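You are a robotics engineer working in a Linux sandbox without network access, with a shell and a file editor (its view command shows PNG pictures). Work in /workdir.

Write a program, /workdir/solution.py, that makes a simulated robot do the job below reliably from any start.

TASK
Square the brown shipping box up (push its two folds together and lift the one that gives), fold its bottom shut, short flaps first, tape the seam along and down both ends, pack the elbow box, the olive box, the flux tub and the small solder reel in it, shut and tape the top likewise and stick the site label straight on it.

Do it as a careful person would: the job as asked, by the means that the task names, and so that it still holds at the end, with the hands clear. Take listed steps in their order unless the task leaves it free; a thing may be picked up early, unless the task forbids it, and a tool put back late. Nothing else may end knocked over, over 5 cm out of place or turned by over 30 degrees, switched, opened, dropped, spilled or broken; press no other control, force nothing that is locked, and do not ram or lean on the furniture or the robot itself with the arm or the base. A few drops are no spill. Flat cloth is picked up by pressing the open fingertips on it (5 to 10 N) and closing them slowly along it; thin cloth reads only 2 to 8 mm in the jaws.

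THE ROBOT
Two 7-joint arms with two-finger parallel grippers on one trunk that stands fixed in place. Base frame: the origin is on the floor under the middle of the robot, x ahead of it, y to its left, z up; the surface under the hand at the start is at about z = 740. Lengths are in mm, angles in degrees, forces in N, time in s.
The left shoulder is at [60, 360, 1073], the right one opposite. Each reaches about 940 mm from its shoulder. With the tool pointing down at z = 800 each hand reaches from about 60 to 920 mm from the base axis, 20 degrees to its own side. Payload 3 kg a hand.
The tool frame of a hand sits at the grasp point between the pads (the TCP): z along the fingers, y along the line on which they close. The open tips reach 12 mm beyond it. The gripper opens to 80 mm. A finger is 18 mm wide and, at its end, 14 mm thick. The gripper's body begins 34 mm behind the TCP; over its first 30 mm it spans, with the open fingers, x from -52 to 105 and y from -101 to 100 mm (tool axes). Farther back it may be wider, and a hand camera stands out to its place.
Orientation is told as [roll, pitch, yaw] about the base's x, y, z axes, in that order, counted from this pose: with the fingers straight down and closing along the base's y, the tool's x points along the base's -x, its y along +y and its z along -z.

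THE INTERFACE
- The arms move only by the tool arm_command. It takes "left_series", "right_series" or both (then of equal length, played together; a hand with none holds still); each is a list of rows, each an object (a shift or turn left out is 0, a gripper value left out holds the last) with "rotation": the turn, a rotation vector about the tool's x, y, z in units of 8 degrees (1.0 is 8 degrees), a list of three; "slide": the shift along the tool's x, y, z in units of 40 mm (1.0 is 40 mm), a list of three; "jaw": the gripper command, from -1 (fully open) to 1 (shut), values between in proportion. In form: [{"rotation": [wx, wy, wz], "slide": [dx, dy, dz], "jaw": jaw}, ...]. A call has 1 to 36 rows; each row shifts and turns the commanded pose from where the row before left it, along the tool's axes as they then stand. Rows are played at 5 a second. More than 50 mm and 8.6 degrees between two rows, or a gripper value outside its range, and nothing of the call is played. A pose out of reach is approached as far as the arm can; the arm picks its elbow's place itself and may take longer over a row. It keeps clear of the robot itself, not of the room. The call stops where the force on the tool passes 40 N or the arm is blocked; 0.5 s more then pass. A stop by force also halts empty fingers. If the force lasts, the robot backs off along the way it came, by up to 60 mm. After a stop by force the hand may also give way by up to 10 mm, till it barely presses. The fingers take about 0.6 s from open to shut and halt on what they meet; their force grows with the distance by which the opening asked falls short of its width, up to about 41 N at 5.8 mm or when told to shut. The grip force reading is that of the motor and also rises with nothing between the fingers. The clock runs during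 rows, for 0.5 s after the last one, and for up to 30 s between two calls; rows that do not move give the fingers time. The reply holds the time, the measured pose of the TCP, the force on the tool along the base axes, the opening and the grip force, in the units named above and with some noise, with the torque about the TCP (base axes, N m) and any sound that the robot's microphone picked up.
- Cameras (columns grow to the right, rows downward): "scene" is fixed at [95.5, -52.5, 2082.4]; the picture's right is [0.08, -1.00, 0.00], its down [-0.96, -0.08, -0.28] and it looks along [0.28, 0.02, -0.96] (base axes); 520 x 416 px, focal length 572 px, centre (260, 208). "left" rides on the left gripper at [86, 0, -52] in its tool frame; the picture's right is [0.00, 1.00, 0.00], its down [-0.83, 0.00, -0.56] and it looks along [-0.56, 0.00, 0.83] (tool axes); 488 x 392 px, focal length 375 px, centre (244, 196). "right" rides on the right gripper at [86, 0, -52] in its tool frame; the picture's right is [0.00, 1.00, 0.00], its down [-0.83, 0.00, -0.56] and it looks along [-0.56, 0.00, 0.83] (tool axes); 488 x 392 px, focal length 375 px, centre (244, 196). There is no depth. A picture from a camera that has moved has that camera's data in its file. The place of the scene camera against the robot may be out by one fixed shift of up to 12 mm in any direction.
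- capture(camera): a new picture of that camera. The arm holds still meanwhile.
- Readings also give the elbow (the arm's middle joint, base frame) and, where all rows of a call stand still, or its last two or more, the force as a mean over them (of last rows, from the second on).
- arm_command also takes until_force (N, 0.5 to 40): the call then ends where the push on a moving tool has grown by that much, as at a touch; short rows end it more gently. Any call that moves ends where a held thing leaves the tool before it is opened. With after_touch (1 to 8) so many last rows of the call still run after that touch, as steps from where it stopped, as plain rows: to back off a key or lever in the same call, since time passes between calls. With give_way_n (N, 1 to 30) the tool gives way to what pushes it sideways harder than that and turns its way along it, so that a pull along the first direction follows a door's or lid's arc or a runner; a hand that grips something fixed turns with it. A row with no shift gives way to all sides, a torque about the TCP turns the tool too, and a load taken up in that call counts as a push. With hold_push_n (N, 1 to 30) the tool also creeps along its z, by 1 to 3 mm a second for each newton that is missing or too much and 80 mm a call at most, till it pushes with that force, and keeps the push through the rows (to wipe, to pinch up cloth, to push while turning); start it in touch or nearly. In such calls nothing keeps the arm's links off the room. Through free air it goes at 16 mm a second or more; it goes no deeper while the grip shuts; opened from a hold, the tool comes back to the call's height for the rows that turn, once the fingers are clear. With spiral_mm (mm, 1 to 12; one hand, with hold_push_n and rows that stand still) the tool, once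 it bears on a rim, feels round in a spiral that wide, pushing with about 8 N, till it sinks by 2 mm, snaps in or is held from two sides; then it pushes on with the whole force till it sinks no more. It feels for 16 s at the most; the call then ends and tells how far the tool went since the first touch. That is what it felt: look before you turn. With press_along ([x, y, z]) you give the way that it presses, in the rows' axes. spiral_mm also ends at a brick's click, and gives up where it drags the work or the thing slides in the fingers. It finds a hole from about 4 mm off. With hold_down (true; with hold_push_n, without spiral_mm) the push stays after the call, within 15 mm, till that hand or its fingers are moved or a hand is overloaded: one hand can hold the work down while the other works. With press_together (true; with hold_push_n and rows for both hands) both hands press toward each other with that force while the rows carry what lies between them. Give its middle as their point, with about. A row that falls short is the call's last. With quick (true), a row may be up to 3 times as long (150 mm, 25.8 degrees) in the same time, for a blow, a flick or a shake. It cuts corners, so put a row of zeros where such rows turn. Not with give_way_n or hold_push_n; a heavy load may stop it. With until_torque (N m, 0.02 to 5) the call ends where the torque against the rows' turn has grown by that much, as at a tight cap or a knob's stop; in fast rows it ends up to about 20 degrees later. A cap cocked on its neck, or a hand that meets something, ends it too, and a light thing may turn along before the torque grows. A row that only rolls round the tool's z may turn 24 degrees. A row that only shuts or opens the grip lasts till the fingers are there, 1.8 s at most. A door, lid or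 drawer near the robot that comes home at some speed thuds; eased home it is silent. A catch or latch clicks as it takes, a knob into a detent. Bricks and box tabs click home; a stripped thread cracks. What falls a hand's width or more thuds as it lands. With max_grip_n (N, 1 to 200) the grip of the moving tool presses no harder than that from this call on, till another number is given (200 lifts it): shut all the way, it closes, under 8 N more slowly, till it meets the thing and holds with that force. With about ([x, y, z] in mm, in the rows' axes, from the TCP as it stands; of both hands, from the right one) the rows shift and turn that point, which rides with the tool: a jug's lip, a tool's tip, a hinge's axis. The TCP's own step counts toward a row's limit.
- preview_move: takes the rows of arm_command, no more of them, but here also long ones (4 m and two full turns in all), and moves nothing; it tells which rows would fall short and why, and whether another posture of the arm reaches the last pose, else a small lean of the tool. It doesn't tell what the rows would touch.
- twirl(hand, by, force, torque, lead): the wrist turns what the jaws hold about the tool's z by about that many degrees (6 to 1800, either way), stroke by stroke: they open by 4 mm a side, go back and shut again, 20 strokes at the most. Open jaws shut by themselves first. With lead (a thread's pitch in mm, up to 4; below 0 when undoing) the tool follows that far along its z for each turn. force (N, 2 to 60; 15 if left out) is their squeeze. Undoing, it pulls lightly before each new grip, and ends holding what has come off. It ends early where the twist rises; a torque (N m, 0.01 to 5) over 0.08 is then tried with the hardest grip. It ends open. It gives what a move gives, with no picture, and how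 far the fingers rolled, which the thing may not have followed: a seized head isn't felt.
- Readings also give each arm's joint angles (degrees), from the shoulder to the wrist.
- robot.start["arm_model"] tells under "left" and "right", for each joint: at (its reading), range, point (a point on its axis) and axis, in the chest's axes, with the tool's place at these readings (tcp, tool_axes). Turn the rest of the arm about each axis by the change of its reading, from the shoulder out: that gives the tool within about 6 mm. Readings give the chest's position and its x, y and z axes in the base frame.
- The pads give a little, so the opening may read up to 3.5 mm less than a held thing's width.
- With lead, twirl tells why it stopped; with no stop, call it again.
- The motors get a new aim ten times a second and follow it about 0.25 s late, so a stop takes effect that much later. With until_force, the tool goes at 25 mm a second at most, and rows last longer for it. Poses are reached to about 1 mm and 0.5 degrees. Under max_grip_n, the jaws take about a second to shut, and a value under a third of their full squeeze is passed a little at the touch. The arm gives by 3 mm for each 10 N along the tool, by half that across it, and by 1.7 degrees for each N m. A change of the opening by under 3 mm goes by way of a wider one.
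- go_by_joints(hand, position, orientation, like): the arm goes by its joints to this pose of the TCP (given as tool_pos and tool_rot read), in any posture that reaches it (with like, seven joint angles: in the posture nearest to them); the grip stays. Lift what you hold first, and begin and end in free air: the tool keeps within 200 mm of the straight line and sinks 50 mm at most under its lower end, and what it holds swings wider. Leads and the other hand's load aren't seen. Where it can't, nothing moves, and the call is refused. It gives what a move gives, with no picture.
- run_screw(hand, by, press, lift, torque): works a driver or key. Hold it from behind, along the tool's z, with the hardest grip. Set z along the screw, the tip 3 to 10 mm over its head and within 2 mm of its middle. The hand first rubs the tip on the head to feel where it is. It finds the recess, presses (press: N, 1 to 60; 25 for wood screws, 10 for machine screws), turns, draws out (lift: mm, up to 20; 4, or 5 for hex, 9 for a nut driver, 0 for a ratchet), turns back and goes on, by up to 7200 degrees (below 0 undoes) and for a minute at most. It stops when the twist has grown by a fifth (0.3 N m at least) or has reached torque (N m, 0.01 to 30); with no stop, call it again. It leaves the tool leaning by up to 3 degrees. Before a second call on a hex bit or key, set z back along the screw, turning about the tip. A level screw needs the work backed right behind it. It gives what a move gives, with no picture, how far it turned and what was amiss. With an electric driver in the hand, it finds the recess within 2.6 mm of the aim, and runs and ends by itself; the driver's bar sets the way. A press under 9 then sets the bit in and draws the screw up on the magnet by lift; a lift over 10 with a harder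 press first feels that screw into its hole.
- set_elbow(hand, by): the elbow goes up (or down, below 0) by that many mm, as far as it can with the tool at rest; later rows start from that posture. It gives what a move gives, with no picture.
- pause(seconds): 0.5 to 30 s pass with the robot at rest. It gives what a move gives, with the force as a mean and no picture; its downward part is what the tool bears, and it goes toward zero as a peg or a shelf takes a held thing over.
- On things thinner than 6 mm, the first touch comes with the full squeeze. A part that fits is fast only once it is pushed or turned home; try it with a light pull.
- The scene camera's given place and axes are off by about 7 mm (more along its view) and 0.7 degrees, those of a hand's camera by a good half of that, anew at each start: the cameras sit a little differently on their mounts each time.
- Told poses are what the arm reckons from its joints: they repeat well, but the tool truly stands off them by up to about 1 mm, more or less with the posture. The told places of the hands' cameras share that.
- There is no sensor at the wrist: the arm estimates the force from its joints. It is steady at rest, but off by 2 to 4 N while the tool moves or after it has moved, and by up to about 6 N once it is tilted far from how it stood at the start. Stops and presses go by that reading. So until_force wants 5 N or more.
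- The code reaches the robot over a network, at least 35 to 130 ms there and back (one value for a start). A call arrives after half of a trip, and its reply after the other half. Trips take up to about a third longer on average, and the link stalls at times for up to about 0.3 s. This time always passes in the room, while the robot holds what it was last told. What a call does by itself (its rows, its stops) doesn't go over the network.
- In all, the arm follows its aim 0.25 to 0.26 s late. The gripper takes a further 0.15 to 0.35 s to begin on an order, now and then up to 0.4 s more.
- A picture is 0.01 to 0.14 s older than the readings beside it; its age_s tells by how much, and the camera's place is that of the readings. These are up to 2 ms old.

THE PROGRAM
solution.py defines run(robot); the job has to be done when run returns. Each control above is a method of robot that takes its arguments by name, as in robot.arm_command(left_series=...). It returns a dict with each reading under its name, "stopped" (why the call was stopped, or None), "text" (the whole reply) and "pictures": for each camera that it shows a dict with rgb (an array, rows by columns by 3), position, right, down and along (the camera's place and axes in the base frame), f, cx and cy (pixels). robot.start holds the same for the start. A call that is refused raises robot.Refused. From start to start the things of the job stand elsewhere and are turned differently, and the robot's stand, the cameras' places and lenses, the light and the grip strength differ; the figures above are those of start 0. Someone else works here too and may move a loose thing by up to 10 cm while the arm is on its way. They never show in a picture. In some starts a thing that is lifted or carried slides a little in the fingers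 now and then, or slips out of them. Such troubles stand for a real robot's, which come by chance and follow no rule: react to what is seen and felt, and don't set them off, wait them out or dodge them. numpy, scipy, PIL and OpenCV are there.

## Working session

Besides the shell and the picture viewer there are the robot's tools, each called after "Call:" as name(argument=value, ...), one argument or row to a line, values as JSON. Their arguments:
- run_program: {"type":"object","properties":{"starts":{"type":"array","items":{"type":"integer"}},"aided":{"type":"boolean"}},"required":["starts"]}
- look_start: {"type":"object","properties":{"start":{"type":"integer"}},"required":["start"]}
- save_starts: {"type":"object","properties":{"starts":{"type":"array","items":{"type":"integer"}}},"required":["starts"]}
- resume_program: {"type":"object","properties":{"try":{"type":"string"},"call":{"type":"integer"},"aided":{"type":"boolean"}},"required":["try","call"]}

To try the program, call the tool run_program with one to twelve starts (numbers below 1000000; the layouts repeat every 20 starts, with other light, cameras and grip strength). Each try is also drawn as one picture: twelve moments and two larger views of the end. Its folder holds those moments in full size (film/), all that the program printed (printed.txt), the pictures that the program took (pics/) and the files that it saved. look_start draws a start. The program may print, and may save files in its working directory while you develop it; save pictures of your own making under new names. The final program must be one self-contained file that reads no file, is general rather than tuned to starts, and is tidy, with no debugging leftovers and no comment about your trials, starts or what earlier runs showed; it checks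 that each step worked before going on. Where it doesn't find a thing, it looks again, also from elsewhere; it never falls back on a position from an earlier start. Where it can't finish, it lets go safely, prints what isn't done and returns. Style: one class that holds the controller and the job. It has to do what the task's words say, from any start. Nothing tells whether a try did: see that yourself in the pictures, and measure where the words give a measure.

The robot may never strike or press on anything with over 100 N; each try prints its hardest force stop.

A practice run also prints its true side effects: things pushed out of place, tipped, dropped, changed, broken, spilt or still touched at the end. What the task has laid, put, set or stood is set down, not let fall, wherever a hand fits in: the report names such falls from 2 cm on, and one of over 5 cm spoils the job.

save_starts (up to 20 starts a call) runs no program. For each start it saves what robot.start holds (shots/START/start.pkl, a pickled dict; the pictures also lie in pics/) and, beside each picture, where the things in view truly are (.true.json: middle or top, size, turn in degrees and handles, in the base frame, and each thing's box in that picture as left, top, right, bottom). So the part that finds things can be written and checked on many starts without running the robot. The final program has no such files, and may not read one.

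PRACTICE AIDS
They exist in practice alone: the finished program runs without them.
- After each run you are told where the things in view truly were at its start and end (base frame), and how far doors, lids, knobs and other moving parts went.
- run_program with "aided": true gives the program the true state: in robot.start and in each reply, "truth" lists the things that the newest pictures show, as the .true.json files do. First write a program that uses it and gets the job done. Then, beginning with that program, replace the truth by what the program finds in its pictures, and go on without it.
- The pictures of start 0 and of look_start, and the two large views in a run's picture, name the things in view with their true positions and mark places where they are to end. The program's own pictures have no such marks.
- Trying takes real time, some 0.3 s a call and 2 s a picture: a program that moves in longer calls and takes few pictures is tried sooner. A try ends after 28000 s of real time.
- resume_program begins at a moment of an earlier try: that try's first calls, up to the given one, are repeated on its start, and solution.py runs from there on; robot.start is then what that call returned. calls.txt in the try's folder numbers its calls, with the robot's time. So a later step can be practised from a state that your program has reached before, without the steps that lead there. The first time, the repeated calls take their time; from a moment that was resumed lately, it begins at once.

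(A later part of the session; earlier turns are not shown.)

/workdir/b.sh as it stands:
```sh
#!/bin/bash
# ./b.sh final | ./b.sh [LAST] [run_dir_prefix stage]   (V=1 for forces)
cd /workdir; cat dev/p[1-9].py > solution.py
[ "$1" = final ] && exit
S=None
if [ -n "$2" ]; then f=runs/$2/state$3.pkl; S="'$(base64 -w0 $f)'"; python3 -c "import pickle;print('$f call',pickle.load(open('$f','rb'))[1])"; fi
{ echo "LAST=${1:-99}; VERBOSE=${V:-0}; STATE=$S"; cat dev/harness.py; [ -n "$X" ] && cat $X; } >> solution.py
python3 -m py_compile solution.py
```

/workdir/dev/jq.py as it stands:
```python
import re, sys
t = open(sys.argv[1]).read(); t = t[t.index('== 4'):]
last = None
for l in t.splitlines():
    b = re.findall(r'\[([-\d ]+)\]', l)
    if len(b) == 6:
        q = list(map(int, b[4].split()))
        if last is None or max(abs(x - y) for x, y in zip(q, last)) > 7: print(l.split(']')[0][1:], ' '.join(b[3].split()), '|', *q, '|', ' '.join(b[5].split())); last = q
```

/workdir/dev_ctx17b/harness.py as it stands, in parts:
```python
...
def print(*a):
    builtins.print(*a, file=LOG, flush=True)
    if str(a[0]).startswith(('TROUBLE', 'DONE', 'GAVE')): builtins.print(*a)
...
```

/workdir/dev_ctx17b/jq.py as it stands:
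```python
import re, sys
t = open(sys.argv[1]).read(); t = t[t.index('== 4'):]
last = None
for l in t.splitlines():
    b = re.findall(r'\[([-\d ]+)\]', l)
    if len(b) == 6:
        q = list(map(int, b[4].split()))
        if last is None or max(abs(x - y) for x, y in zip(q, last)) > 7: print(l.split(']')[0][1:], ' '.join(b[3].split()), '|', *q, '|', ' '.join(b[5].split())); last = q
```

```bash
cd /workdir && python3 - <<'E'
for s in (223,225,233,234):
    L=[l.split() for l in open(f'runs/151_start{s}/calls.txt')]
    k=''.join('.' if l[3]=='arm_command' else l[3][0] for l in L)
    import re
    for m in re.finditer(r'g\.\.\.\.\.c(\.+)(.)',k):
        a,b=m.span(1)
        print(s,'first',a+1,m.group(2),' '.join('%.1f'%(float(L[i][1])-float(L[i-1][1])) for i in range(a,b)))
E
ls runs/151_start225/film runs/151_start233/film runs/151_start234/film; grep -n "roller\|wall" runs/143_start205/log.txt | head -24 | cut -c1-220
```

```text
223 first 109 c 1.7 1.7 1.0 1.0 1.0 1.6 1.8 2.3 1.6 0.8 0.8 0.8 0.8 2.2 5.6 2.0 4.2 2.2 2.2 6.8 0.8 1.6 0.8 0.8 1.6 6.6 1.8 1.2 1.2 5.2 2.6 2.3 1.4 4.1 2.7 1.4 5.8
223 first 303 c 1.6 1.6 1.0 1.0 1.1 1.6 1.8 2.2 1.6 0.7 0.8 0.9 0.7 3.0 5.6 2.0 4.2 2.2 2.2 7.2 0.8 1.6 0.8 0.8 0.8 1.6 6.6 1.8 1.9 1.2 4.3 2.6 2.5 1.4 4.2 2.9 1.4 5.8
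225 first 108 g 1.8 1.5 1.0 1.0 1.0 1.0 0.9 1.6 1.8 2.4 1.6 0.8 0.7 0.8 0.8 2.2 5.5 2.0 4.2 2.2 2.1 7.0 1.6 1.4 1.2 1.0 1.3 2.2 3.0 2.4 2.4 1.3 4.2 2.8 1.6 3.4 4.6
225 first 178 c 1.6 1.6 0.9 1.0 1.0 1.0 1.0 0.9 1.6 1.8 2.6 1.6 0.9 0.8 0.8 0.8 2.3 5.6 1.9 4.2 2.2 2.2 7.0 1.5 1.6 1.6 6.1 1.8 1.5 1.3 5.2 2.4 2.1 1.3 4.2 2.6 1.4 7.0
225 first 373 c 1.6 1.6 1.0 1.0 1.0 0.9 1.0 1.6 1.8 2.4 1.6 0.7 0.8 0.8 0.8 2.1 5.6 2.0 4.3 2.2 2.2 6.8 1.6 1.6 1.6 6.0 1.7 1.4 1.2 4.3 2.4 2.2 1.4 4.2 2.6 1.5 7.0
233 first 103 g 1.8 1.5 1.0 1.0 0.9 1.0 1.2 1.0 1.6 1.8 2.6 1.5 0.8 0.8 0.7 0.8 2.2 5.5 2.2 4.2 2.3 2.2 7.8 1.5 1.4 1.2 0.9 1.6 2.1 3.0 2.3 2.4 1.3 4.2 2.8 1.5 3.4 4.6
233 first 174 c 2.3 1.6 0.9 1.0 1.0 0.9 1.0 1.0 1.5 1.8 2.6 1.7 0.8 0.7 0.8 0.8 2.2 5.5 2.0 4.1 2.2 2.2 7.0 1.5 1.6 1.6 6.1 1.8 1.2 1.1 5.2 2.3 2.1 1.3 4.3 2.6 1.5 5.8
233 first 369 c 1.7 1.5 1.0 1.0 1.0 0.9 1.0 1.0 1.5 1.8 2.6 1.5 0.8 0.8 0.7 0.8 2.9 5.6 2.0 4.1 2.2 2.4 7.0 1.7 1.8 1.5 6.2 1.8 1.1 1.2 4.2 2.3 2.0 1.4 4.2 2.1 1.6 5.7
234 first 106 c 1.6 1.6 0.9 1.0 1.1 1.1 1.0 0.9 1.6 1.7 2.6 1.5 0.8 0.8 0.7 0.8 2.1 5.6 2.1 4.2 2.1 2.0 6.9 1.6 1.6 1.5 5.8 1.7 1.2 1.1 5.2 2.4 2.2 1.4 4.6 2.6 1.3 6.0
234 first 301 g 1.6 1.5 1.0 0.9 1.0 0.9 1.0 1.0 1.5 1.8 2.5 1.6 0.7 0.8 0.7 0.8 0.7 2.2 5.5 2.2 4.2 2.2 2.0 6.9 1.6 1.2 0.9 1.4 2.1 3.0 2.5 2.1 1.3 4.3 2.2 1.5 3.3 3.4
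234 first 372 c 1.5 1.6 0.9 1.0 1.0 0.9 1.0 0.9 1.6 1.7 2.6 1.5 0.8 0.8 0.7 0.8 0.7 2.2 5.5 2.2 4.2 2.1 2.0 6.9 1.6 1.5 1.6 6.0 1.7 1.2 1.1 4.3 2.4 2.1 1.4 4.2 2.6 1.4 5.9
runs/151_start225/film:
00_0s.png
01_46s.png
02_81s.png
03_121s.png
04_181s.png
05_260s.png
06_365s.png
07_507s.png
08_704s.png
09_829s.png
10_975s.png
11_1097s.png

runs/151_start233/film:
00_0s.png
01_42s.png
02_91s.png
03_124s.png
04_178s.png
05_254s.png
06_357s.png
07_493s.png
08_679s.png
09_806s.png
10_946s.png
11_1101s.png

runs/151_start234/film:
00_0s.png
01_40s.png
02_81s.png
03_121s.png
04_178s.png
05_254s.png
06_359s.png
07_502s.png
08_694s.png
09_818s.png
10_961s.png
11_1099s.png
32:[104 run_tape:1306] roller [-161.1   40. ] [-160.2   39.4    0.4] 21.8 [-0.6  0.1 -5.3] [-1.4  1.   3. ] 
35:[109 start_tape:1252] roller [-146.1  -45.     3. ] [-145.7  -46.2    0.7] 21.8 [ 0.8 -0.4 -5.1] [ 1.1  2.8 17.7] 
36:[110 start_tape:1257] roller [-128.1  -45.     3. ] [-133.7  -46.6    1. ] 21.8 [ 1.1  3.6 -4.6] [ 1.3  2.2 17.3] 
37:[111 bear_on_wall:1742]    wall (-45.0, 6) [-140.1  -45. ] pry 0.0 [ 1.2  4.9 -5.6] rip
38:[112 bear_on_wall:1742]    wall (-28, 5) [-139.6  -28.5] pry 0.8 [ 1.7  5.8 -5.9] rip
39:[113 bear_on_wall:1742]    wall (-6, 4) [-140.1   -7.1] pry 1.7 [ 1.6  4.6 -5.7] rip
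40:[114 start_tape:1268] roller [-132.1   30. ] [-130.4   29.3    0.7] 21.8 [ 0.8 -0.4 -6.4] [ 0.1  1.  16.8] 
41:[115 start_tape:1270] roller [-106.1   24. ] [-104.7   23.     1.5] 21.8 [-0.3  0.2 -5.8] [ 0.2  1.8 16. ] 
42:[116 start_tape:1272] roller [-106.1   21. ] [-104.4   20.2    1.1] 21.8 [-0.2 -0.6 -5.6] [ 0.2  1.5 16.2] 
43:[117 start_tape:1272] roller [-106.1   18. ] [-104.6   17.2    0.7] 21.8 [-0.8 -0.3 -5.7] [ 0.2  1.7 16.2] 
44:[118 start_tape:1272] roller [-106.1   15. ] [-105.2   14.3    1.6] 21.8 [-0.8 -0.8 -5. ] [ 0.1  1.6 16. ] 
45:[119 start_tape:1272] roller [-106.1   12. ] [-105.1   14.1    1.7] 21.8 [-0.2 -0.1  1.5] [ 0.3  1.2 15.7] rip
46:[120 start_tape:1272] roller [-106.1    9. ] [-105.5   13.8    1.3] 21.8 [-0.2 -0.1  6.3] [ 0.3  0.8 15.7] 
47:[122 tape_seam:1281] roller [ 60.   7. -15.] [54.3 13.4  3.4] 21.8 [0.3 1.5 6.2] [-0.6 -0.5  2.3] rip, rip, rip, rip
48:[123 tape_seam:1283] roller [116.   6. -18.] [109.6  13.    4.5] 21.8 [0.8 2.4 6.7] [0.1 0.  3.3] rip, rip
49:[126 end_tape:1288] roller [142.1  11.  -18. ] [144.5  10.5   2. ] 21.8 [ 0.9  0.4 -5.7] [ 0.6  3.3 12.3] 
50:[127 end_tape:1289] roller [146.1   2.  -82. ] [144.8  -0.5   1.4] 22.1 [ 0.3 -0.2 -4.1] [ 0.4  2.3 13.2] rip
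51:[128 bear_on_wall:1742]    wall (-12, 2) [146.3  -9.9] pry 0.8 [ 0.3 -1.1 -4.4] 
52:[129 bear_on_wall:1742]    wall (-28, 3) [143.6 -27.8] pry 0.8 [-0.1 -2.2 -4.4] 
53:[130 bear_on_wall:1742]    wall (-28, 3) [142.1 -28.7] pry 0.8 [-0.3 -5.2 -4.6] rip
54:[131 bear_on_wall:1742]    wall (-47.0, 2) [141.9 -49.1] pry 0.8 [-0.6 -7.2 -4.3] rip
55:[132 end_tape:1295] roller [133.9 -45.  -41. ] [132.6 -45.6   0.7] 23.1 [ 0.3 -1.4 -6.1] [-0.3  3.8 11.8] 
56:[133 end_tape:1296] roller [206.9 -45.  -37. ] [204.8 -44.7  -0.4] 23.1 [ 0.1 -0.4 -5.6] [ 0.3  3.6 11.4] 
58:[134 run_tape:1321] roller [256.1  20.  -20. ] [255.5  19.6   0.4] 22.1 [ 0.1 -0.7 -5.5] [-0.8  3.2 11.3] snap
```

```bash
cd /workdir && ls runs/148_start221 runs/149_start221 runs/150_start221; python3 dev/jq.py runs/148_start221/log.txt | head -70; grep -h "^box.*work" runs/143_*/log.txt runs/148*/log.txt | sed 's/mount.*//'
```

```text
runs/148_start221:
calls.txt
film
film.png
log.txt
printed.txt
solution.py

runs/149_start221:
calls.txt
film
film.png
log.txt
pics
printed.txt
solution.py
state0.pkl
state1.pkl
state2.pkl
state3.pkl
state4.pkl
state5.pkl

runs/150_start221:
calls.txt
film
film.png
log.txt
printed.txt
solution.py
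box [ 491.8 -276.5  -24.3] gun [ 557.4 -529.2   -9.9] label [635.5  60.  -19.4] work [ 490.  -174.1    0. ] 
box [ 449.  -220.7   16.8] gun [ 520.6 -551.4   -9.5] label [587.1  59.  -18.5] work [ 490.  -183.7    0. ] 
box [ 571.4 -286.7    3.6] gun [ 599.  -618.4   23.7] label [762.6  26.6   6.7] work [ 518.4 -160.     0. ] 
box [ 489.1 -124.3   -7.9] gun [ 514.  -477.3   -2.1] label [672.5 142.5   9.7] work [ 490. -160.    0.] 
box [ 464.7 -255.9   16.2] gun [ 531.2 -552.1  -18. ] label [661.7 140.5  23.7] work [ 490. -160.    0.] 
box [ 719.2 -237.5   24.9] gun [ 611.6 -607.3   24.8] label [759.   99.5 -19.7] work [ 519.4 -160.     0. ] 
box [ 440.9 -297.9    6.9] gun [ 451.7 -626.2   12.6] label [595.9  27.1  21.2] work [ 490. -200.    0.] 
box [ 505.9 -228.     2.9] gun [ 496.4 -528.    10.9] label [598.1  81.3 -13.6] work [ 490. -160.    0.] 
box [ 492.1 -232.9   26.3] gun [ 497.8 -555.8   14. ] label [637.8  89.1  28.9] work [ 490. -160.    0.] 
box [ 485.3 -199.3   10.6] gun [ 474.6 -483.7  -25.2] label [629.2 159.2 -14.4] work [ 490. -160.    0.] 
box [ 444.8 -163.7    0.1] gun [ 467.4 -487.     0.1] label [587.4 140.5  -0. ] work [ 490. -160.    0.] 
box [ 481.6 -162.9   18.3] gun [ 563.7 -464.4  -18.8] label [668.  224.8  16.4] work [ 490. -160.    0.] Traceback (most recent call last):
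  File "/workdir/dev/jq.py", line 2, in <module>
    t = open(sys.argv[1]).read(); t = t[t.index('== 4'):]
                                        ~~~~~~~^^^^^^^^
ValueError: substring not found
```

```bash
cd /workdir && python3 - <<'E'
import re
for s in (224,):
    L=[l.split() for l in open(f'runs/151_start{s}/calls.txt')]
    k=''.join('.' if l[3]=='arm_command' else l[3][0] for l in L)
    print(k)
    for m in re.finditer(r'c\.\.g\.*c?(\.+)(.)',k):
        a,b=m.span(0)
        print(s,'first',a+1,' '.join(k[i].strip('.')+'%.1f'%(float(L[i][1])-float(L[i-1][1])) for i in range(a,b)))
E
ls dev/*.py | tr '\n' ' '; grep -n "def .*fk\|arm_model" -r dev/*.py | head
```

```text
.cc.cc.c.c.c...c.c.c..c.c.......c.c.c.......p...g.c.cgg.s....p....c.c...p......p...c.c.cg.c.......c..g.....c...............................g........g.g.c.c..c.c.g.c.......c...g.g.c.c........c.c..c.c.g.c.......c..g.....c...............................g........g.g.c.c..c.c.g.c.......c..g.....c................................g........g.g.c.c..c.c.g.c.......c..g.....c......................................g.g.c.c..c.c.g.c......g.g.c.c.c..c.c.g.c.......c..g.....c.....................................g.gg.c.c..c.c.g.c.......c..g.....c......................................g.gg
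224 first 99 c0.1 2.3 6.6 g5.2 0.8 4.4 1.6 2.0 1.7 c0.1 2.4 1.6 0.9 1.0 0.9 1.0 0.9 1.0 1.6 1.7 2.6 1.7 0.8 0.7 0.8 0.8 2.1 5.6 2.2 4.3 2.1 2.1 2.4 1.2 0.9 1.4 2.1 2.0 2.3 2.4 1.3 g3.8
224 first 210 c0.1 3.0 5.9 g2.5 0.8 3.8 1.5 2.0 1.7 c0.1 1.6 1.5 1.1 0.9 1.0 0.9 1.0 1.0 1.6 1.7 2.6 1.5 0.8 0.7 0.8 0.8 2.9 5.5 2.2 4.2 2.1 1.8 3.1 1.2 1.1 1.5 2.2 1.9 2.2 2.4 1.1 g3.9
224 first 283 c0.1 2.2 6.7 g2.6 0.9 4.4 1.5 1.9 1.8 c0.0 2.4 1.6 1.0 0.9 1.0 0.9 1.0 0.9 1.0 1.6 1.7 2.8 1.5 0.8 0.7 0.8 0.7 2.2 5.6 2.1 4.2 2.1 2.2 2.3 1.2 0.9 1.6 2.1 2.1 2.2 2.6 1.1 g2.3
224 first 357 c0.1 2.9 6.1 g2.6 0.8 3.6 1.6 1.9 1.8 c0.1 2.4 1.5 1.0 0.9 1.0 0.9 1.0 0.9 1.6 1.8 2.5 1.6 0.7 0.8 0.7 0.8 2.1 5.6 2.1 4.2 2.1 2.2 2.4 1.1 1.0 1.3 2.2 1.9 2.2 3.0 2.3 2.2 1.3 4.2 2.6 1.4 3.3 4.6 g1.6
224 first 452 c0.1 2.6 5.9 g2.5 0.8 3.7 1.5 2.0 1.7 c0.1 1.6 1.5 1.0 0.9 1.0 0.9 1.0 0.9 1.6 1.9 2.6 1.6 0.7 0.8 0.7 0.8 2.3 5.5 2.0 4.1 2.2 2.3 2.4 1.1 1.0 1.4 2.1 2.0 2.1 3.6 2.0 1.3 4.2 2.6 1.5 3.4 4.5 g1.6
224 first 523 c0.1 2.6 5.9 g2.5 0.8 4.4 1.5 2.0 1.7 c0.1 2.3 1.6 0.9 1.0 0.9 1.0 0.9 1.0 0.9 1.6 1.8 2.7 1.6 0.8 0.8 0.7 0.8 2.1 5.6 2.2 4.1 2.4 1.9 2.3 1.2 1.0 1.5 2.1 2.0 2.2 3.7 2.0 1.3 4.2 2.3 1.4 3.4 4.5 g1.6
dev/base.py dev/c1.py dev/c10.py dev/c11.py dev/c12.py dev/c13.py dev/c14.py dev/c2.py dev/c3.py dev/c4.py dev/c5.py dev/c6.py dev/c7.py dev/c8.py dev/c9.py dev/caps.py dev/col.py dev/col2.py dev/e1.py dev/ed.py dev/ends.py dev/g20.py dev/harness.py dev/ik.py dev/jq.py dev/k1.py dev/k10.py dev/k11.py dev/k12.py dev/k13.py dev/k14.py dev/k15.py dev/k16.py dev/k17.py dev/k18.py dev/k19.py dev/k2.py dev/k20.py dev/k21.py dev/k22.py dev/k3.py dev/k4.py dev/k5.py dev/k6.py dev/k6b.py dev/k7.py dev/k9.py dev/kin.py dev/lay.py dev/layouts.py dev/off.py dev/ortho.py dev/p1.py dev/p2.py dev/p3.py dev/p4.py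 dev/p5.py dev/p9.py dev/st.py dev/t1.py dev/t2.py dev/tp.py dev/v20.py dev/v21.py dev/x.py dev/x2.py dev/x3.py dev/xdrop.py dev/kin.py:9:        m = ST['arm_model'][h]; s.at = np.array(m['at']); s.rng = np.array(m['range'])
dev/kin.py:12:    def fk(s, q):
```

```bash
cd /workdir && python3 dev/jq.py runs/149_start221/log.txt | head -70; cat dev/kin.py; cat dev/ik.py | head -60
```

```text
92 travel:360 479 -178 1260 | -10 -8 30 97 3 106 -4 | 91 -323 1396
94 travel:360 539 -602 1120 | -33 6 7 102 0 88 0 | 161 -415 1379
96 swing:374 546 -654 1028 | 73 -50 -88 114 -52 76 -183 | 70 -612 1280
97 take_gun:1128 545 -653 839 | 83 -58 -110 118 -68 60 -176 | 105 -651 1214
99 tip_gun_up:1018 477 -660 769 | 78 -60 -118 126 -77 52 -173 | 68 -661 1199
101 tip_gun_up:1021 669 -643 1008 | 86 -59 -98 108 -63 51 -177 | 120 -641 1228
103 take_gun:1133 675 -642 1034 | 102 -54 -102 88 -53 82 -182 | 196 -602 1246
107 run_tape:1324 533 -478 1304 | 72 -39 -57 98 -34 100 -164 | 74 -535 1348
111 run_tape:1329 538 35 1236 | 98 21 -71 83 18 86 -148 | 118 -211 1358
116 start_tape:1275 528 34 1150 | 103 21 -72 96 15 75 -148 | 105 -209 1359
120 bear_on_wall:1235 527 0 1153 | 111 13 -78 103 10 72 -147 | 104 -248 1377
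124 bear_on_wall:1235 526 -23 1172 | 120 7 -87 104 4 73 -144 | 109 -281 1386
126 start_tape:1291 527 6 1227 | 108 13 -77 91 10 82 -146 | 109 -250 1376
127 start_tape:1293 525 -20 1222 | 119 4 -85 97 2 80 -142 | 116 -293 1388
134 tape_seam:1304 513 -257 1210 | 84 -50 -54 123 -31 77 -136 | 105 -579 1311
135 tape_seam:1306 510 -328 1206 | 78 -58 -55 124 -32 80 -142 | 77 -612 1280
139 end_tape:1312 494 -565 1000 | 64 -86 -96 117 -6 80 -187 | -4 -680 1087
143 end_tape:1318 500 -454 1108 | 61 -62 -72 132 -18 68 -169 | -1 -631 1244
145 run_tape:1344 499 -475 1213 | 59 -50 -58 119 -22 84 -165 | 9 -580 1309
148 travel:360 667 -644 1034 | 86 -50 -100 108 -52 47 -182 | 122 -616 1266
151 put_gun_back:1176 475 -658 772 | 82 -52 -123 127 -70 44 -176 | 92 -642 1235
153 put_gun_back:1179 544 -654 836 | 87 -51 -116 119 -62 53 -178 | 119 -633 1243
154 travel:360 467 -180 1209 | 45 -12 -19 108 -3 98 3 | 88 -369 1398
156 travel:360 452 -500 1149 | 26 -34 -37 133 -20 76 -2 | -28 -458 1372
159 travel:360 509 -362 1095 | 59 -34 -56 134 -18 66 -72 | 47 -515 1360
161 travel:360 451 -501 1150 | 26 -34 -38 132 -20 76 -2 | -28 -458 1372
162 travel:360 541 -601 1122 | 24 10 -54 101 7 88 -5 | 180 -380 1376
164 travel:360 449 -501 1151 | 27 -35 -38 133 -22 77 -1 | -30 -465 1369
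import pickle, sys
sys.path.insert(0, '/workdir/dev')
from base import *
ST = pickle.load(open('/workdir/shots/0/start.pkl', 'rb'))
def rod(a, t):
    K = np.array([[0, -a[2], a[1]], [a[2], 0, -a[0]], [-a[1], a[0], 0]]); return np.eye(3) + math.sin(t) * K + (1 - math.cos(t)) * K @ K
class Arm:
    def __init__(s, h):
        m = ST['arm_model'][h]; s.at = np.array(m['at']); s.rng = np.array(m['range'])
        s.P = np.array(m['point']) + A(0, 0, 1073); s.Ax = np.array([unit(a) for a in m['axis']])
        s.tcp = np.array(m['tcp']) + A(0, 0, 1073); s.R = np.array(m['tool_axes']).T
    def fk(s, q):
        R = np.eye(3); t = np.zeros(3); P = []; Ax = []
        for i in range(7):
            p = R @ s.P[i] + t; a = R @ s.Ax[i]; P.append(p); Ax.append(a)
            Ri = rod(a, math.radians(q[i] - s.at[i])); R = Ri @ R; t = Ri @ (t - p) + p
        return R @ s.tcp + t, R @ s.R, np.array(P), np.array(Ax)
    def margin(s, q): return np.minimum(q - s.rng[:, 0], s.rng[:, 1] - q)
    def ik(s, p, R, q, it=40, null=1.0):
        q = q.copy()
        for k in range(it):
            pt, Rt, P, Ax = s.fk(q)
            e = np.r_[(p - pt) / 300, Rot.from_matrix(R @ Rt.T).as_rotvec()]
            J = np.vstack([np.cross(Ax, pt - P).T / 300, Ax.T])
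            Ji = J.T @ np.linalg.inv(J @ J.T + 1e-3 * np.eye(6))
            lo = q - s.rng[:, 0]; hi = s.rng[:, 1] - q
            g = np.exp(-lo / 12) - np.exp(-hi / 12)
            dq = Ji @ e + (np.eye(7) - Ji @ J) @ g * 0.15 * null * (k < it - 4)
            dq *= min(1, 0.3 / (abs(dq).max() + 1e-9))
            q = np.clip(q + np.degrees(dq), s.rng[:, 0] + 1, s.rng[:, 1] - 1)
        pt, Rt, P, Ax = s.fk(q)
        return q, np.linalg.norm(p - pt) + 5 * ang(R, Rt), P
    def track(s, poses, q, it=10):
        out = []
        for p, R in poses:
            q, e, P = s.ik(p, R, q, it); out.append((q, e, P))
        return out
def dense(ws, step=40, turn=10):
    out = [ws[0]]
    for (p0, R0_), (p1, R1) in zip(ws, ws[1:]):
        n = max(1, math.ceil(np.linalg.norm(p1 - p0) / step), math.ceil(ang(R0_, R1) / turn)); rv = Rot.from_matrix(R0_.T @ R1).as_rotvec()
        out += [(p0 + (p1 - p0) * i / n, R0_ @ Rot.from_rotvec(rv * i / n).as_matrix()) for i in range(1, n + 1)]
    return out
LO = A(-164, -99, -164, 6, -164, -33, -209); HI = A(164, 99, 164, 174, 164, 179, 119)
def _rz(t):
    c, s, o = np.cos(t), np.sin(t), np.zeros_like(t); return np.stack([c, -s, o, s, c, o, o, o, o + 1], -1).reshape(-1, 3, 3)
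def _ry(t):
    c, s, o = np.cos(t), np.sin(t), np.zeros_like(t); return np.stack([c, o, s, o, o + 1, o, -s, o, c], -1).reshape(-1, 3, 3)
def all_ik(h, p, R, step=1.0):
    """every posture (joints, elbow, wrist)"""
    if h == 'left':
        M = np.diag([1, -1, 1.0]); p = M @ p; R = M @ R @ M
    S = A(60, -360, 1073); q7 = np.radians(np.arange(LO[6], HI[6], step))
    R6 = R @ _rz(-q7); W = p - 207 * R[:, 2] + 88 * R6[:, :, 0]; w = W - S
    a, b = math.hypot(316, 82.5), math.hypot(384, 82.5)
    cg = ((w ** 2).sum(1) - a * a - b * b) / (2 * a * b); ok = abs(cg) < 1
    q4 = np.arccos(np.clip(cg, -1, 1)) + math.atan2(82.5, 316) + math.atan2(82.5, 384)
    w4 = _ry(-q4) @ A(82.5, 0, 316) + A(-82.5, 0, 384); w6 = np.einsum('nji,nj->ni', R6, w)
    s5 = -w6[:, 1] / w4[:, 0]; ok &= abs(s5) <= 1; s5 = np.clip(s5, -1, 1); out = []
    for q5 in (np.arcsin(s5), (2 * np.pi - np.arcsin(s5)) % (2 * np.pi) - np.pi):
        q6 = np.arctan2(np.cos(q5) * w4[:, 0], w4[:, 2]) - np.arctan2(w6[:, 0], w6[:, 2]); q6 = (q6 + 1.5) % (2 * np.pi) - 1.5
        R3 = R6 @ _ry(-q6) @ _rz(-q5) @ _ry(-q4); E = S + R3 @ A(82.5, 0, 316)
        for sg in (1, -1):
            q2 = sg * np.arccos(np.clip(R3[:, 2, 2], -1, 1)); q1 = np.arctan2(sg * R3[:, 1, 2], sg * R3[:, 0, 2]); q3 = np.arctan2(sg * R3[:, 2, 1], -sg * R3[:, 2, 0])
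            out.append(np.c_[np.degrees(np.c_[q1, q2, q3, q4, q5, q6, q7]), E, W][ok])
    o = np.vstack(out); m = np.minimum(o[:, :7] - LO, HI - o[:, :7]).min(1)
    o = np.c_[o, m][m > 0]
    if h == 'left': o[:, [8, 11]] *= -1
    return o
def best_path(h, poses, zmin=860, q0=None, jump=22, step=2.0):
    """the continuous posture path with the greatest least margin"""
    prev = None; hist = []
    for k, (p, R) in enumerate(poses):
        o = all_ik(h, p, R, step); o = o[(o[:, 9] > zmin + 20) & (o[:, 12] > zmin)]
        if k == 0 and q0 is not None: o = o[abs(o[:, 3:7] - q0[3:7]).max(1) < 40]
        if not len(o): return -k - 100, None
        sc = o[:, 13]; arg = None
        if prev is not None:
            near = (abs(o[:, None, 3:7] - prev[None, :, 3:7]).max(2) < jump) & (np.linalg.norm(o[:, None, 7:10] - prev[None, :, 7:10], axis=2) < 90)
            M = np.where(near, ps[None], -1); arg = M.argmax(1); sc = np.minimum(sc, M.max(1))
            if sc.max() < 0: return -k, None
        prev, ps = o, sc; hist.append((o, arg))
    i = ps.argmax(); best = ps[i]; qs = []
    for o, arg in hist[::-1]:
        qs.append(o[i]); i = arg[i] if arg is not None else 0
    return best, np.array(qs[::-1])
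LO = A(-164, -99, -164, 6, -164, -33, -209); HI = A(164, 99, 164, 174, 164, 179, 119)
def _rz(t):
    c, s, o = np.cos(t), np.sin(t), np.zeros_like(t); return np.stack([c, -s, o, s, c, o, o, o, o + 1], -1).reshape(-1, 3, 3)
def _ry(t):
    c, s, o = np.cos(t), np.sin(t), np.zeros_like(t); return np.stack([c, o, s, o, o + 1, o, -s, o, c], -1).reshape(-1, 3, 3)
def all_ik(h, p, R, step=1.0):
    """every posture (joints, elbow, wrist)"""
    if h == 'left':
        M = np.diag([1, -1, 1.0]); p = M @ p; R = M @ R @ M
    S = A(60, -360, 1073); q7 = np.radians(np.arange(LO[6], HI[6], step))
    R6 = R @ _rz(-q7); W = p - 207 * R[:, 2] + 88 * R6[:, :, 0]; w = W - S
    a, b = math.hypot(316, 82.5), math.hypot(384, 82.5)
    cg = ((w ** 2).sum(1) - a * a - b * b) / (2 * a * b); ok = abs(cg) < 1
    q4 = np.arccos(np.clip(cg, -1, 1)) + math.atan2(82.5, 316) + math.atan2(82.5, 384)
    w4 = _ry(-q4) @ A(82.5, 0, 316) + A(-82.5, 0, 384); w6 = np.einsum('nji,nj->ni', R6, w)
    s5 = -w6[:, 1] / w4[:, 0]; ok &= abs(s5) <= 1; s5 = np.clip(s5, -1, 1); out = []
    for q5 in (np.arcsin(s5), (2 * np.pi - np.arcsin(s5)) % (2 * np.pi) - np.pi):
        q6 = np.arctan2(np.cos(q5) * w4[:, 0], w4[:, 2]) - np.arctan2(w6[:, 0], w6[:, 2]); q6 = (q6 + 1.5) % (2 * np.pi) - 1.5
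        R3 = R6 @ _ry(-q6) @ _rz(-q5) @ _ry(-q4); E = S + R3 @ A(82.5, 0, 316)
        for sg in (1, -1):
            q2 = sg * np.arccos(np.clip(R3[:, 2, 2], -1, 1)); q1 = np.arctan2(sg * R3[:, 1, 2], sg * R3[:, 0, 2]); q3 = np.arctan2(sg * R3[:, 2, 1], -sg * R3[:, 2, 0])
            out.append(np.c_[np.degrees(np.c_[q1, q2, q3, q4, q5, q6, q7]), E, W][ok])
    o = np.vstack(out); m = np.minimum(o[:, :7] - LO, HI - o[:, :7]).min(1)
    o = np.c_[o, m][m > 0]
    if h == 'left': o[:, [8, 11]] *= -1
    return o
def best_path(h, poses, zmin=860, q0=None, jump=22, step=2.0):
    """the continuous posture path with the greatest least margin"""
    prev = None; hist = []
    for k, (p, R) in enumerate(poses):
        o = all_ik(h, p, R, step); o = o[(o[:, 9] > zmin + 20) & (o[:, 12] > zmin)]
        if k == 0 and q0 is not None: o = o[abs(o[:, 3:7] - q0[3:7]).max(1) < 40]
        if not len(o): return -k - 100, None
        sc = o[:, 13]; arg = None
        if prev is not None:
            near = (abs(o[:, None, 3:7] - prev[None, :, 3:7]).max(2) < jump) & (np.linalg.norm(o[:, None, 7:10] - prev[None, :, 7:10], axis=2) < 90)
            M = np.where(near, ps[None], -1); arg = M.argmax(1); sc = np.minimum(sc, M.max(1))
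            if sc.max() < 0: return -k, None
        prev, ps = o, sc; hist.append((o, arg))
    i = ps.argmax(); best = ps[i]; qs = []
    for o, arg in hist[::-1]:
        qs.append(o[i]); i = arg[i] if arg is not None else 0
    return best, np.array(qs[::-1])
def dense(ws, step=40, turn=10):
    out = [ws[0]]
    for (p0, R0_), (p1, R1) in zip(ws, ws[1:]):
        n = max(1, math.ceil(np.linalg.norm(p1 - p0) / step), math.ceil(ang(R0_, R1) / turn)); rv = Rot.from_matrix(R0_.T @ R1).as_rotvec()
        out += [(p0 + (p1 - p0) * i / n, R0_ @ Rot.from_rotvec(rv * i / n).as_matrix()) for i in range(1, n + 1)]
    return out
def ang(a,b): return math.degrees(Rotation.from_matrix(a.T@b).magnitude())
```

```bash
cd /workdir && cat > dev/x.py <<'E'
ATTEMPTS = 1
E
V=2 X=dev/x.py ./b.sh 4
```

```text
(no output)
```

Call:
run_program(
  starts=[224,225,233],
)

```text
start 224: the program ran to its end; ended at 379 s after 157 calls; force stops 0; side effects: none; picture: runs/152_start224/film.png
truly, at the start (base frame, mm): brown shipping box middle [688.0, -158.0, 742.0], turned -66.0 degrees; elbow box middle [593.0, 217.0, 764.0], turned -87.0 degrees; brown shipping box inside top [647.0, -177.0, 828.0], turned -66.0 degrees; olive box middle [508.0, 116.0, 760.0], turned -87.0 degrees; flux tub middle [598.0, 117.0, 764.0], turned -87.0 degrees; small solder reel middle [503.0, 217.0, 759.0], turned -87.0 degrees; site label middle [760.0, 102.0, 815.0], turned -109.0 degrees; order tray middle [550.0, 170.0, 746.0], turned -87.0 degrees; brown shipping box left bottom flap middle [591.0, -163.0, 749.0], turned to 0.0 degrees (shut 90.0, open 0.0); brown shipping box front bottom flap middle [602.0, -197.0, 742.0], turned to 0.0 degrees (shut 90.0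, open 0.0); brown shipping box back bottom flap middle [672.0, -352.0, 752.0], turned to 0.0 degrees (shut 90.0, open 0.0); brown shipping box left wall middle [673.0, -126.0, 749.0], turned to 2.0 degrees (shut 90.0, open 0.0); label feeder middle [785.0, 93.0, 777.0], turned -109.0 degrees; brown shipping box back wall middle [757.0, -313.0, 752.0], turned to 178.0 degrees (shut 90.0, open 0.0); brown shipping box left top flap middle [755.0, -89.0, 749.0], turned to 0.0 degrees (shut 90.0, open 0.0); brown shipping box front top flap middle [773.0, -120.0, 742.0], turned to 0.0 degrees (shut 90.0, open 0.0)
truly, at the end (base frame, mm): brown shipping box middle [432.0, -154.0, 876.0], turned -94.0 degrees; elbow box middle [593.0, 217.0, 764.0], turned -87.0 degrees; brown shipping box inside top [519.0, -161.0, 921.0], turned -94.0 degrees; olive box middle [508.0, 116.0, 760.0], turned -87.0 degrees; flux tub middle [598.0, 117.0, 764.0], turned -87.0 degrees; small solder reel middle [503.0, 217.0, 759.0], turned -87.0 degrees; site label middle [760.0, 102.0, 815.0], turned -109.0 degrees; brown shipping box right bottom flap middle [512.0, -237.0, 922.0], turned to 91.1 degrees (shut 90.0, open 0.0); brown shipping box right wall middle [510.0, -280.0, 876.0], turned to 91.7 degrees (shut 90.0, open 0.0); brown shipping box front bottom flap middle [475.0, -158.0, 927.0], turned to 90.3 degrees (shut 90.0, open 0.0); brown shipping box back bottom flap middle [563.0, -159.0, 927.0], turned to 90.2 degrees (shut 90.0, open 0.0); brown shipping box right top flap middle [510.0, -280.0, 787.0], turned to -0.0 degrees (shut 90.0, open 0.0); red tape gun middle [615.0, -607.0, 769.0], turned 5.0 degrees; order tray middle [550.0, 170.0, 746.0], turned -87.0 degrees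; brown shipping box left wall middle [528.0, -37.0, 876.0], turned to 91.7 degrees (shut 90.0, open 0.0); brown shipping box left bottom flap middle [526.0, -80.0, 923.0], turned to 90.3 degrees (shut 90.0, open 0.0)
truly, parts that move: brown shipping box left bottom flap turns from 90 (shut) to 0 (open) degrees: 0 at the start, 0 to 147.1 on the way, 90.3 at the end; brown shipping box front bottom flap turns from 90 (shut) to 0 (open) degrees: 0 at the start, 0 to 90.3 on the way, 90.3 at the end; brown shipping box back bottom flap turns from 90 (shut) to 0 (open) degrees: 0 at the start, 0 to 90.3 on the way, 90.2 at the end; brown shipping box left wall turns from 90 (shut) to 0 (open) degrees: 2 at the start, 2 to 130.7 on the way, 91.7 at the end; brown shipping box back wall turns from 90 (shut) to 0 (open) degrees: 178 at the start, 49.3 to 178 on the way, 88.3 at the end; brown shipping box left top flap turns from 90 (shut) to 0 (open) degrees: 0 at the start, 0 to 0 on the way, 0 at the end; brown shipping box front top flap turns from 90 (shut) to 0 (open) degrees: 0 at the start, 0 to 4.1 on the way, 2 at the end; brown shipping box right bottom flap turns from 90 (shut) to 0 (open) degrees: -0 at the start, -0 to 150.2 on the way, 91.1 at the end
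DONE

start 225: the program ran to its end; ended at 377 s after 155 calls; force stops 0; side effects: none; picture: runs/152_start225/film.png
truly, at the start (base frame, mm): elbow box middle [335.0, 120.0, 764.0], turned 68.0 degrees; brown shipping box inside top [389.0, -219.0, 828.0], turned -83.0 degrees; olive box middle [455.0, 177.0, 760.0], turned 68.0 degrees; flux tub middle [373.0, 213.0, 764.0], turned 68.0 degrees; small solder reel middle [417.0, 82.0, 759.0], turned 68.0 degrees; site label middle [597.0, 27.0, 815.0], turned -69.0 degrees; label feeder middle [621.0, 36.0, 777.0], turned -69.0 degrees; brown shipping box back top flap middle [546.0, -372.0, 752.0], turned to 0.0 degrees (shut 90.0, open 0.0); brown shipping box front top flap middle [526.0, -203.0, 742.0], turned to 0.0 degrees (shut 90.0, open 0.0); order tray middle [394.0, 145.0, 746.0], turned 68.0 degrees; brown shipping box left top flap middle [518.0, -168.0, 749.0], turned to 0.0 degrees (shut 90.0, open 0.0); brown shipping box back wall middle [453.0, -383.0, 752.0], turned to 178.0 degrees (shut 90.0, open 0.0); brown shipping box left wall middle [429.0, -179.0, 749.0], turned to 2.0 degrees (shut 90.0, open 0.0); shipping box leaflet middle [865.0, -195.0, 873.0], turned -86.0 degrees; brown shipping box back bottom flap middle [360.0, -394.0, 752.0], turned to 0.0 degrees (shut 90.0, open 0.0); brown shipping box front bottom flap middle [340.0, -225.0, 742.0], turned to 0.0 degrees (shut 90.0, open 0.0)
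truly, at the end (base frame, mm): brown shipping box middle [399.0, -195.0, 876.0], turned -93.0 degrees; elbow box middle [335.0, 120.0, 764.0], turned 68.0 degrees; brown shipping box inside top [486.0, -200.0, 921.0], turned -93.0 degrees; olive box middle [455.0, 177.0, 760.0], turned 68.0 degrees; flux tub middle [373.0, 213.0, 764.0], turned 68.0 degrees; small solder reel middle [417.0, 82.0, 759.0], turned 68.0 degrees; site label middle [597.0, 27.0, 815.0], turned -69.0 degrees; brown shipping box right bottom flap middle [480.0, -277.0, 923.0], turned to 90.3 degrees (shut 90.0, open 0.0); brown shipping box right wall middle [479.0, -320.0, 876.0], turned to 91.1 degrees (shut 90.0, open 0.0); brown shipping box front bottom flap middle [442.0, -197.0, 927.0], turned to 90.3 degrees (shut 90.0, open 0.0); brown shipping box back bottom flap middle [530.0, -199.0, 927.0], turned to 90.2 degrees (shut 90.0, open 0.0); red tape gun middle [457.0, -638.0, 769.0], turned 5.0 degrees; brown shipping box right top flap middle [479.0, -320.0, 787.0], turned to -0.0 degrees (shut 90.0, open 0.0); brown shipping box back wall middle [573.0, -201.0, 876.0], turned to 88.9 degrees (shut 90.0, open 0.0); order tray middle [394.0, 145.0, 746.0], turned 68.0 degrees; brown shipping box left bottom flap middle [492.0, -120.0, 923.0], turned to 90.1 degrees (shut 90.0, open 0.0)
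truly, parts that move: brown shipping box back top flap turns from 90 (shut) to 0 (open) degrees: 0 at the start, -0.8 to 1 on the way, 0.8 at the end; brown shipping box front top flap turns from 90 (shut) to 0 (open) degrees: 0 at the start, 0 to 3.7 on the way, 1.9 at the end; brown shipping box left top flap turns from 90 (shut) to 0 (open) degrees: 0 at the start, 0 to 0 on the way, 0 at the end; brown shipping box back wall turns from 90 (shut) to 0 (open) degrees: 178 at the start, 49 to 178 on the way, 88.9 at the end; brown shipping box left wall turns from 90 (shut) to 0 (open) degrees: 2 at the start, 2 to 131 on the way, 91.1 at the end; brown shipping box back bottom flap turns from 90 (shut) to 0 (open) degrees: 0 at the start, 0 to 90.3 on the way, 90.2 at the end; brown shipping box front bottom flap turns from 90 (shut) to 0 (open) degrees: 0 at the start, 0 to 90.3 on the way, 90.3 at the end; brown shipping box right bottom flap turns from 90 (shut) to 0 (open) degrees: -0 at the start, -0 to 149 on the way, 90.3 at the end
DONE

start 233: the program ran to its end; ended at 255 s after 99 calls; force stops 0; side effects: none; picture: runs/152_start233/film.png
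truly, at the start (base frame, mm): elbow box middle [429.0, 324.0, 764.0], turned -24.0 degrees; brown shipping box inside top [469.0, -77.0, 828.0], turned -114.0 degrees; olive box middle [482.0, 203.0, 760.0], turned -24.0 degrees; flux tub middle [521.0, 284.0, 764.0], turned -24.0 degrees; small solder reel middle [388.0, 244.0, 759.0], turned -24.0 degrees; site label middle [649.0, 174.0, 815.0], turned -96.0 degrees; order tray middle [452.0, 265.0, 746.0], turned -24.0 degrees; brown shipping box front top flap middle [595.0, -134.0, 742.0], turned to 0.0 degrees (shut 90.0, open 0.0); brown shipping box left top flap middle [606.0, -100.0, 749.0], turned to 0.0 degrees (shut 90.0, open 0.0); label feeder middle [674.0, 171.0, 777.0], turned -96.0 degrees; brown shipping box back top flap middle [525.0, -289.0, 752.0], turned to 0.0 degrees (shut 90.0, open 0.0); brown shipping box left wall middle [525.0, -63.0, 749.0], turned to 2.0 degrees (shut 90.0, open 0.0); shipping box leaflet middle [893.0, -199.0, 873.0], turned -74.0 degrees; brown shipping box right top flap middle [507.0, -319.0, 745.0], turned to -0.0 degrees (shut 90.0, open 0.0); brown shipping box back wall middle [440.0, -250.0, 752.0], turned to 178.0 degrees (shut 90.0, open 0.0); brown shipping box right wall middle [425.0, -282.0, 745.0], turned to 2.0 degrees (shut 90.0, open 0.0)
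truly, at the end (base frame, mm): brown shipping box middle [403.0, -157.0, 876.0], turned -94.0 degrees; elbow box middle [429.0, 324.0, 764.0], turned -24.0 degrees; olive box middle [482.0, 203.0, 760.0], turned -24.0 degrees; flux tub middle [521.0, 284.0, 764.0], turned -24.0 degrees; small solder reel middle [388.0, 244.0, 759.0], turned -24.0 degrees; site label middle [649.0, 174.0, 815.0], turned -96.0 degrees; brown shipping box right bottom flap middle [483.0, -238.0, 923.0], turned to 90.2 degrees (shut 90.0, open 0.0); brown shipping box right wall middle [482.0, -282.0, 876.0], turned to 91.8 degrees (shut 90.0, open 0.0); brown shipping box front bottom flap middle [437.0, -159.0, 953.0], turned to 52.6 degrees (shut 90.0, open 0.0); order tray middle [452.0, 265.0, 746.0], turned -24.0 degrees; brown shipping box right top flap middle [482.0, -282.0, 787.0], turned to -0.0 degrees (shut 90.0, open 0.0); brown shipping box left wall middle [497.0, -38.0, 876.0], turned to 91.8 degrees (shut 90.0, open 0.0); brown shipping box left bottom flap middle [496.0, -81.0, 923.0], turned to 90.8 degrees (shut 90.0, open 0.0)
truly, parts that move: brown shipping box front top flap turns from 90 (shut) to 0 (open) degrees: 0 at the start, 0 to 0.9 on the way, 0.9 at the end; brown shipping box left top flap turns from 90 (shut) to 0 (open) degrees: 0 at the start, 0 to 0 on the way, 0 at the end; brown shipping box back top flap turns from 90 (shut) to 0 (open) degrees: 0 at the start, 0 to 0.3 on the way, 0.2 at the end; brown shipping box left wall turns from 90 (shut) to 0 (open) degrees: 2 at the start, 2 to 130.8 on the way, 91.8 at the end; brown shipping box right top flap turns from 90 (shut) to 0 (open) degrees: -0 at the start, -0 to -0 on the way, -0 at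 the end; brown shipping box back wall turns from 90 (shut) to 0 (open) degrees: 178 at the start, 49.2 to 178 on the way, 88.2 at the end; brown shipping box right wall turns from 90 (shut) to 0 (open) degrees: 2 at the start, 2 to 130.8 on the way, 91.8 at the end; brown shipping box right bottom flap turns from 90 (shut) to 0 (open) degrees: -0 at the start, -0 to 148.8 on the way, 90.2 at the end
TROUBLE [94] what was held slipped out of the fingers tape_bottom:1424 tape:1417 run_tape:1328
GAVE UP tape its bottom
```

```bash
cd /workdir; cp dev_ctx17b/solution_final.py solution.py; python3 dev/jq.py runs/152_start224/log.txt | head -40; sed -n '/== 4/,$p' runs/152_start225/log.txt | grep -E "end_tape|bear_on_wall|run_tape" | tail -32 | cut -c1-230
```

```text
86 travel:361 477 -179 1260 | -31 -12 48 97 7 106 -7 | 80 -301 1394
88 travel:361 552 -579 1121 | -48 7 25 101 -2 88 2 | 162 -420 1378
90 swing:375 559 -629 1029 | 76 -49 -88 114 -51 76 -179 | 83 -610 1281
91 take_gun:1129 558 -629 838 | 86 -58 -110 118 -68 59 -173 | 118 -649 1214
93 tip_gun_up:1019 489 -636 769 | 80 -59 -118 127 -78 51 -170 | 82 -660 1201
95 tip_gun_up:1022 681 -617 1008 | 88 -58 -98 109 -64 50 -174 | 132 -637 1231
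97 take_gun:1134 688 -618 1033 | 105 -54 -103 87 -53 82 -180 | 208 -595 1245
101 run_tape:1328 522 -477 1306 | 70 -39 -55 99 -34 101 -162 | 67 -537 1347
105 run_tape:1333 538 36 1237 | 97 22 -70 82 18 87 -147 | 121 -210 1357
110 start_tape:1279 532 34 1150 | 101 22 -71 95 17 77 -147 | 108 -204 1356
115 bear_on_wall:1239 528 -6 1153 | 110 14 -78 102 11 74 -146 | 104 -244 1375
119 bear_on_wall:1239 527 -27 1192 | 118 8 -86 100 5 78 -144 | 109 -276 1385
120 start_tape:1295 529 6 1227 | 106 15 -77 90 13 84 -146 | 109 -241 1373
121 start_tape:1297 526 -21 1220 | 116 8 -84 96 6 81 -143 | 111 -278 1385
127 tape_seam:1308 506 -256 1211 | 83 -51 -53 124 -30 78 -134 | 101 -580 1311
131 end_tape:1315 496 -353 1209 | 75 -58 -54 125 -32 83 -141 | 60 -613 1280
132 end_tape:1316 479 -565 999 | 61 -87 -96 120 -7 79 -186 | -21 -676 1082
136 end_tape:1322 488 -454 1109 | 58 -63 -70 134 -17 68 -168 | -15 -629 1243
138 run_tape:1348 487 -476 1215 | 56 -51 -56 120 -22 84 -164 | -2 -577 1309
141 travel:361 680 -618 1036 | 88 -49 -100 108 -52 47 -179 | 134 -609 1271
144 put_gun_back:1180 485 -636 771 | 84 -51 -123 128 -70 44 -173 | 102 -640 1235
146 put_gun_back:1183 556 -628 837 | 89 -51 -116 120 -62 53 -175 | 131 -629 1244
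147 travel:361 468 -179 1208 | 46 -11 -20 108 -3 98 3 | 90 -369 1398
149 travel:361 451 -501 1150 | 28 -35 -39 132 -22 77 0 | -29 -468 1368
152 travel:361 505 -362 1096 | 61 -38 -58 135 -22 66 -68 | 44 -535 1348
154 travel:361 450 -500 1150 | 28 -35 -39 133 -22 77 0 | -29 -467 1368
155 travel:361 552 -579 1122 | 28 11 -56 101 8 88 -6 | 183 -372 1375
157 travel:361 450 -500 1150 | 30 -36 -40 132 -23 78 1 | -30 -474 1366
[112 bear_on_wall:1769]    wall (-45.0, 6) [-136.9  -45.2] pry 2.2 [ 1.2  4.6 -4.4] 
[113 bear_on_wall:1239] [ 483 -238  943] [ 82  48 -24  76 -32  68 -69] [ 135   83 1228] [ 493  -44 1152] [  82   -8  -42  114  -10   70 -134] [ 117 -352 1394]
[113 bear_on_wall:1769]    wall (-45.0, 6) [-137.6  -44.8] pry 3.6 [ 0.8  4.4 -3.6] 
[114 bear_on_wall:1239] [ 483 -238  943] [ 82  48 -24  76 -32  68 -69] [ 135   83 1228] [ 493  -50 1151] [  81   -9  -42  115  -11   70 -134] [ 116 -357 1395]
[114 bear_on_wall:1769]    wall (-45.0, 6) [-138.4  -45.8] pry 5.0 [ 0.9  4.7 -5. ] 
[115 bear_on_wall:1239] [ 483 -238  943] [ 82  48 -24  76 -32  68 -69] [ 135   83 1228] [ 492  -56 1152] [  81  -10  -42  116  -12   70 -134] [ 115 -364 1395]
[115 bear_on_wall:1769]    wall (-45.0, 6) [-137.   -44.8] pry 5.8 [ 1.6  4.  -4.4] rip
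[116 bear_on_wall:1239] [ 483 -238  943] [ 82  48 -24  76 -32  68 -69] [ 135   83 1228] [ 492  -61 1169] [  81  -11  -41  114  -12   72 -134] [ 114 -370 1395]
[116 bear_on_wall:1769]    wall (-28, 5) [-135.3  -27.9] pry 6.7 [ 2.6  3.7 -6.7] rip
[117 bear_on_wall:1239] [ 483 -238  943] [ 82  48 -24  76 -32  68 -69] [ 135   82 1228] [ 492  -65 1191] [  80  -12  -41  111  -12   76 -134] [ 112 -373 1395]
[117 bear_on_wall:1769]    wall (-6, 4) [-135.2   -5.6] pry 7.5 [ 1.2  3.3 -6.4] rip
[124 run_tape:1340] [ 367 -193  962] [ 93  31 -24 100 -36  68 -59] [  82  132 1306] [ 492  -57 1212] [  82  -12  -42  108  -11   78 -134] [ 114 -370 1395]
[127 run_tape:1344] [ 489 -112  953] [ 76  21 -33 117  60  38 -92] [ 146  199 1344] [ 476 -366 1207] [  62  -53  -49  129  -22   79 -152] [  10 -583 1306]
[128 run_tape:1346] [ 490 -112  944] [ 75  22 -32 117  61  37 -94] [ 148  194 1340] [ 476 -366 1207] [  62  -53  -49  129  -22   79 -152] [  10 -583 1306]
[129 end_tape:1315] [ 490 -112  944] [ 75  22 -32 117  61  37 -94] [ 148  194 1340] [ 474 -390 1207] [  60  -53  -50  128  -24   81 -154] [   4 -583 1305]
[129 end_tape:1315] roller [142.1  11.  -18. ] [143.5  11.2   0.1] 22.1 [ 1.1 -0.3 -2.6] [-1.1 -0.3 10.9] 
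[130 end_tape:1316] [ 490 -112  944] [ 75  22 -32 117  61  37 -94] [ 148  194 1340] [ 463 -603  999] [  61  -86  -96  114   -7   87 -188] [ -21 -676 1086]
[130 end_tape:1316] roller [146.1   2.  -82. ] [145.4  -0.2   0.8] 22.6 [1.1 1.  0.5] [-0.3 -0.2 11.1] 
[131 bear_on_wall:1237] [ 490 -112  944] [ 75  22 -32 117  61  37 -94] [ 149  194 1340] [ 463 -601 1005] [  61  -87  -96  114   -7   87 -187] [ -22 -676 1084]
[131 bear_on_wall:1769]    wall (-12, 2) [152.5 -20.8] pry 4.4 [-0.3  1.  -1.4] rip
[132 bear_on_wall:1237] [ 490 -112  944] [ 75  22 -32 117  61  37 -94] [ 149  194 1340] [ 464 -598  998] [  61  -87  -96  115   -8   87 -187] [ -22 -676 1079]
[132 bear_on_wall:1769]    wall (-28, 3) [152.4 -37. ] pry 6.4 [1.1 1.7 0.1] rip
[133 bear_on_wall:1237] [ 491 -112  944] [ 75  22 -32 117  61  37 -94] [ 149  194 1340] [ 464 -596  988] [  61  -87  -97  115   -7   86 -188] [ -22 -676 1081]
[133 bear_on_wall:1769]    wall (-47.0, 2) [151.9 -50.9] pry 7.2 [ 1.   1.4 -0.5] rip
[134 end_tape:1322] [ 490 -112  944] [ 75  22 -32 117  61  37 -94] [ 149  194 1340] [ 469 -492 1108] [  55  -65  -71  132  -18   74 -172] [ -34 -629 1232]
[134 end_tape:1322] roller [143.9 -45.  -41. ] [142.7 -45.3   1.2] 24.5 [ 0.7 -0.4 -2.7] [-0.7 -0.3 11.4] 
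[135 end_tape:1323] heard: snap
[135 end_tape:1323] [ 490 -112  944] [ 75  22 -32 117  61  37 -94] [ 149  194 1340] [ 465 -548 1118] [  55  -63  -71  125  -21   80 -176] [ -33 -626 1239]
[135 end_tape:1323] roller [216.9 -45.  -37. ] [215.9 -45.5   1.1] 24.5 [ 0.1  0.9 -3.4] [-1.   1.  11.9] snap
[136 run_tape:1348] [ 490 -112  944] [ 75  22 -32 117  61  37 -94] [ 149  194 1340] [ 467 -512 1214] [  54  -53  -56  120  -23   87 -168] [ -19 -583 1298]
[136 run_tape:1348] roller [256.1  20.  -20. ] [252.9  20.9   0.9] 24.0 [ 0.9  1.4 -3.1] [ 0.  -0.3 11.4] 
[137 run_tape:1350] [ 488 -113  978] [ 76  18 -33 117  55  39 -87] [ 142  212 1352] [ 466 -513 1214] [  53  -53  -56  120  -23   87 -168] [ -20 -582 1298]
```

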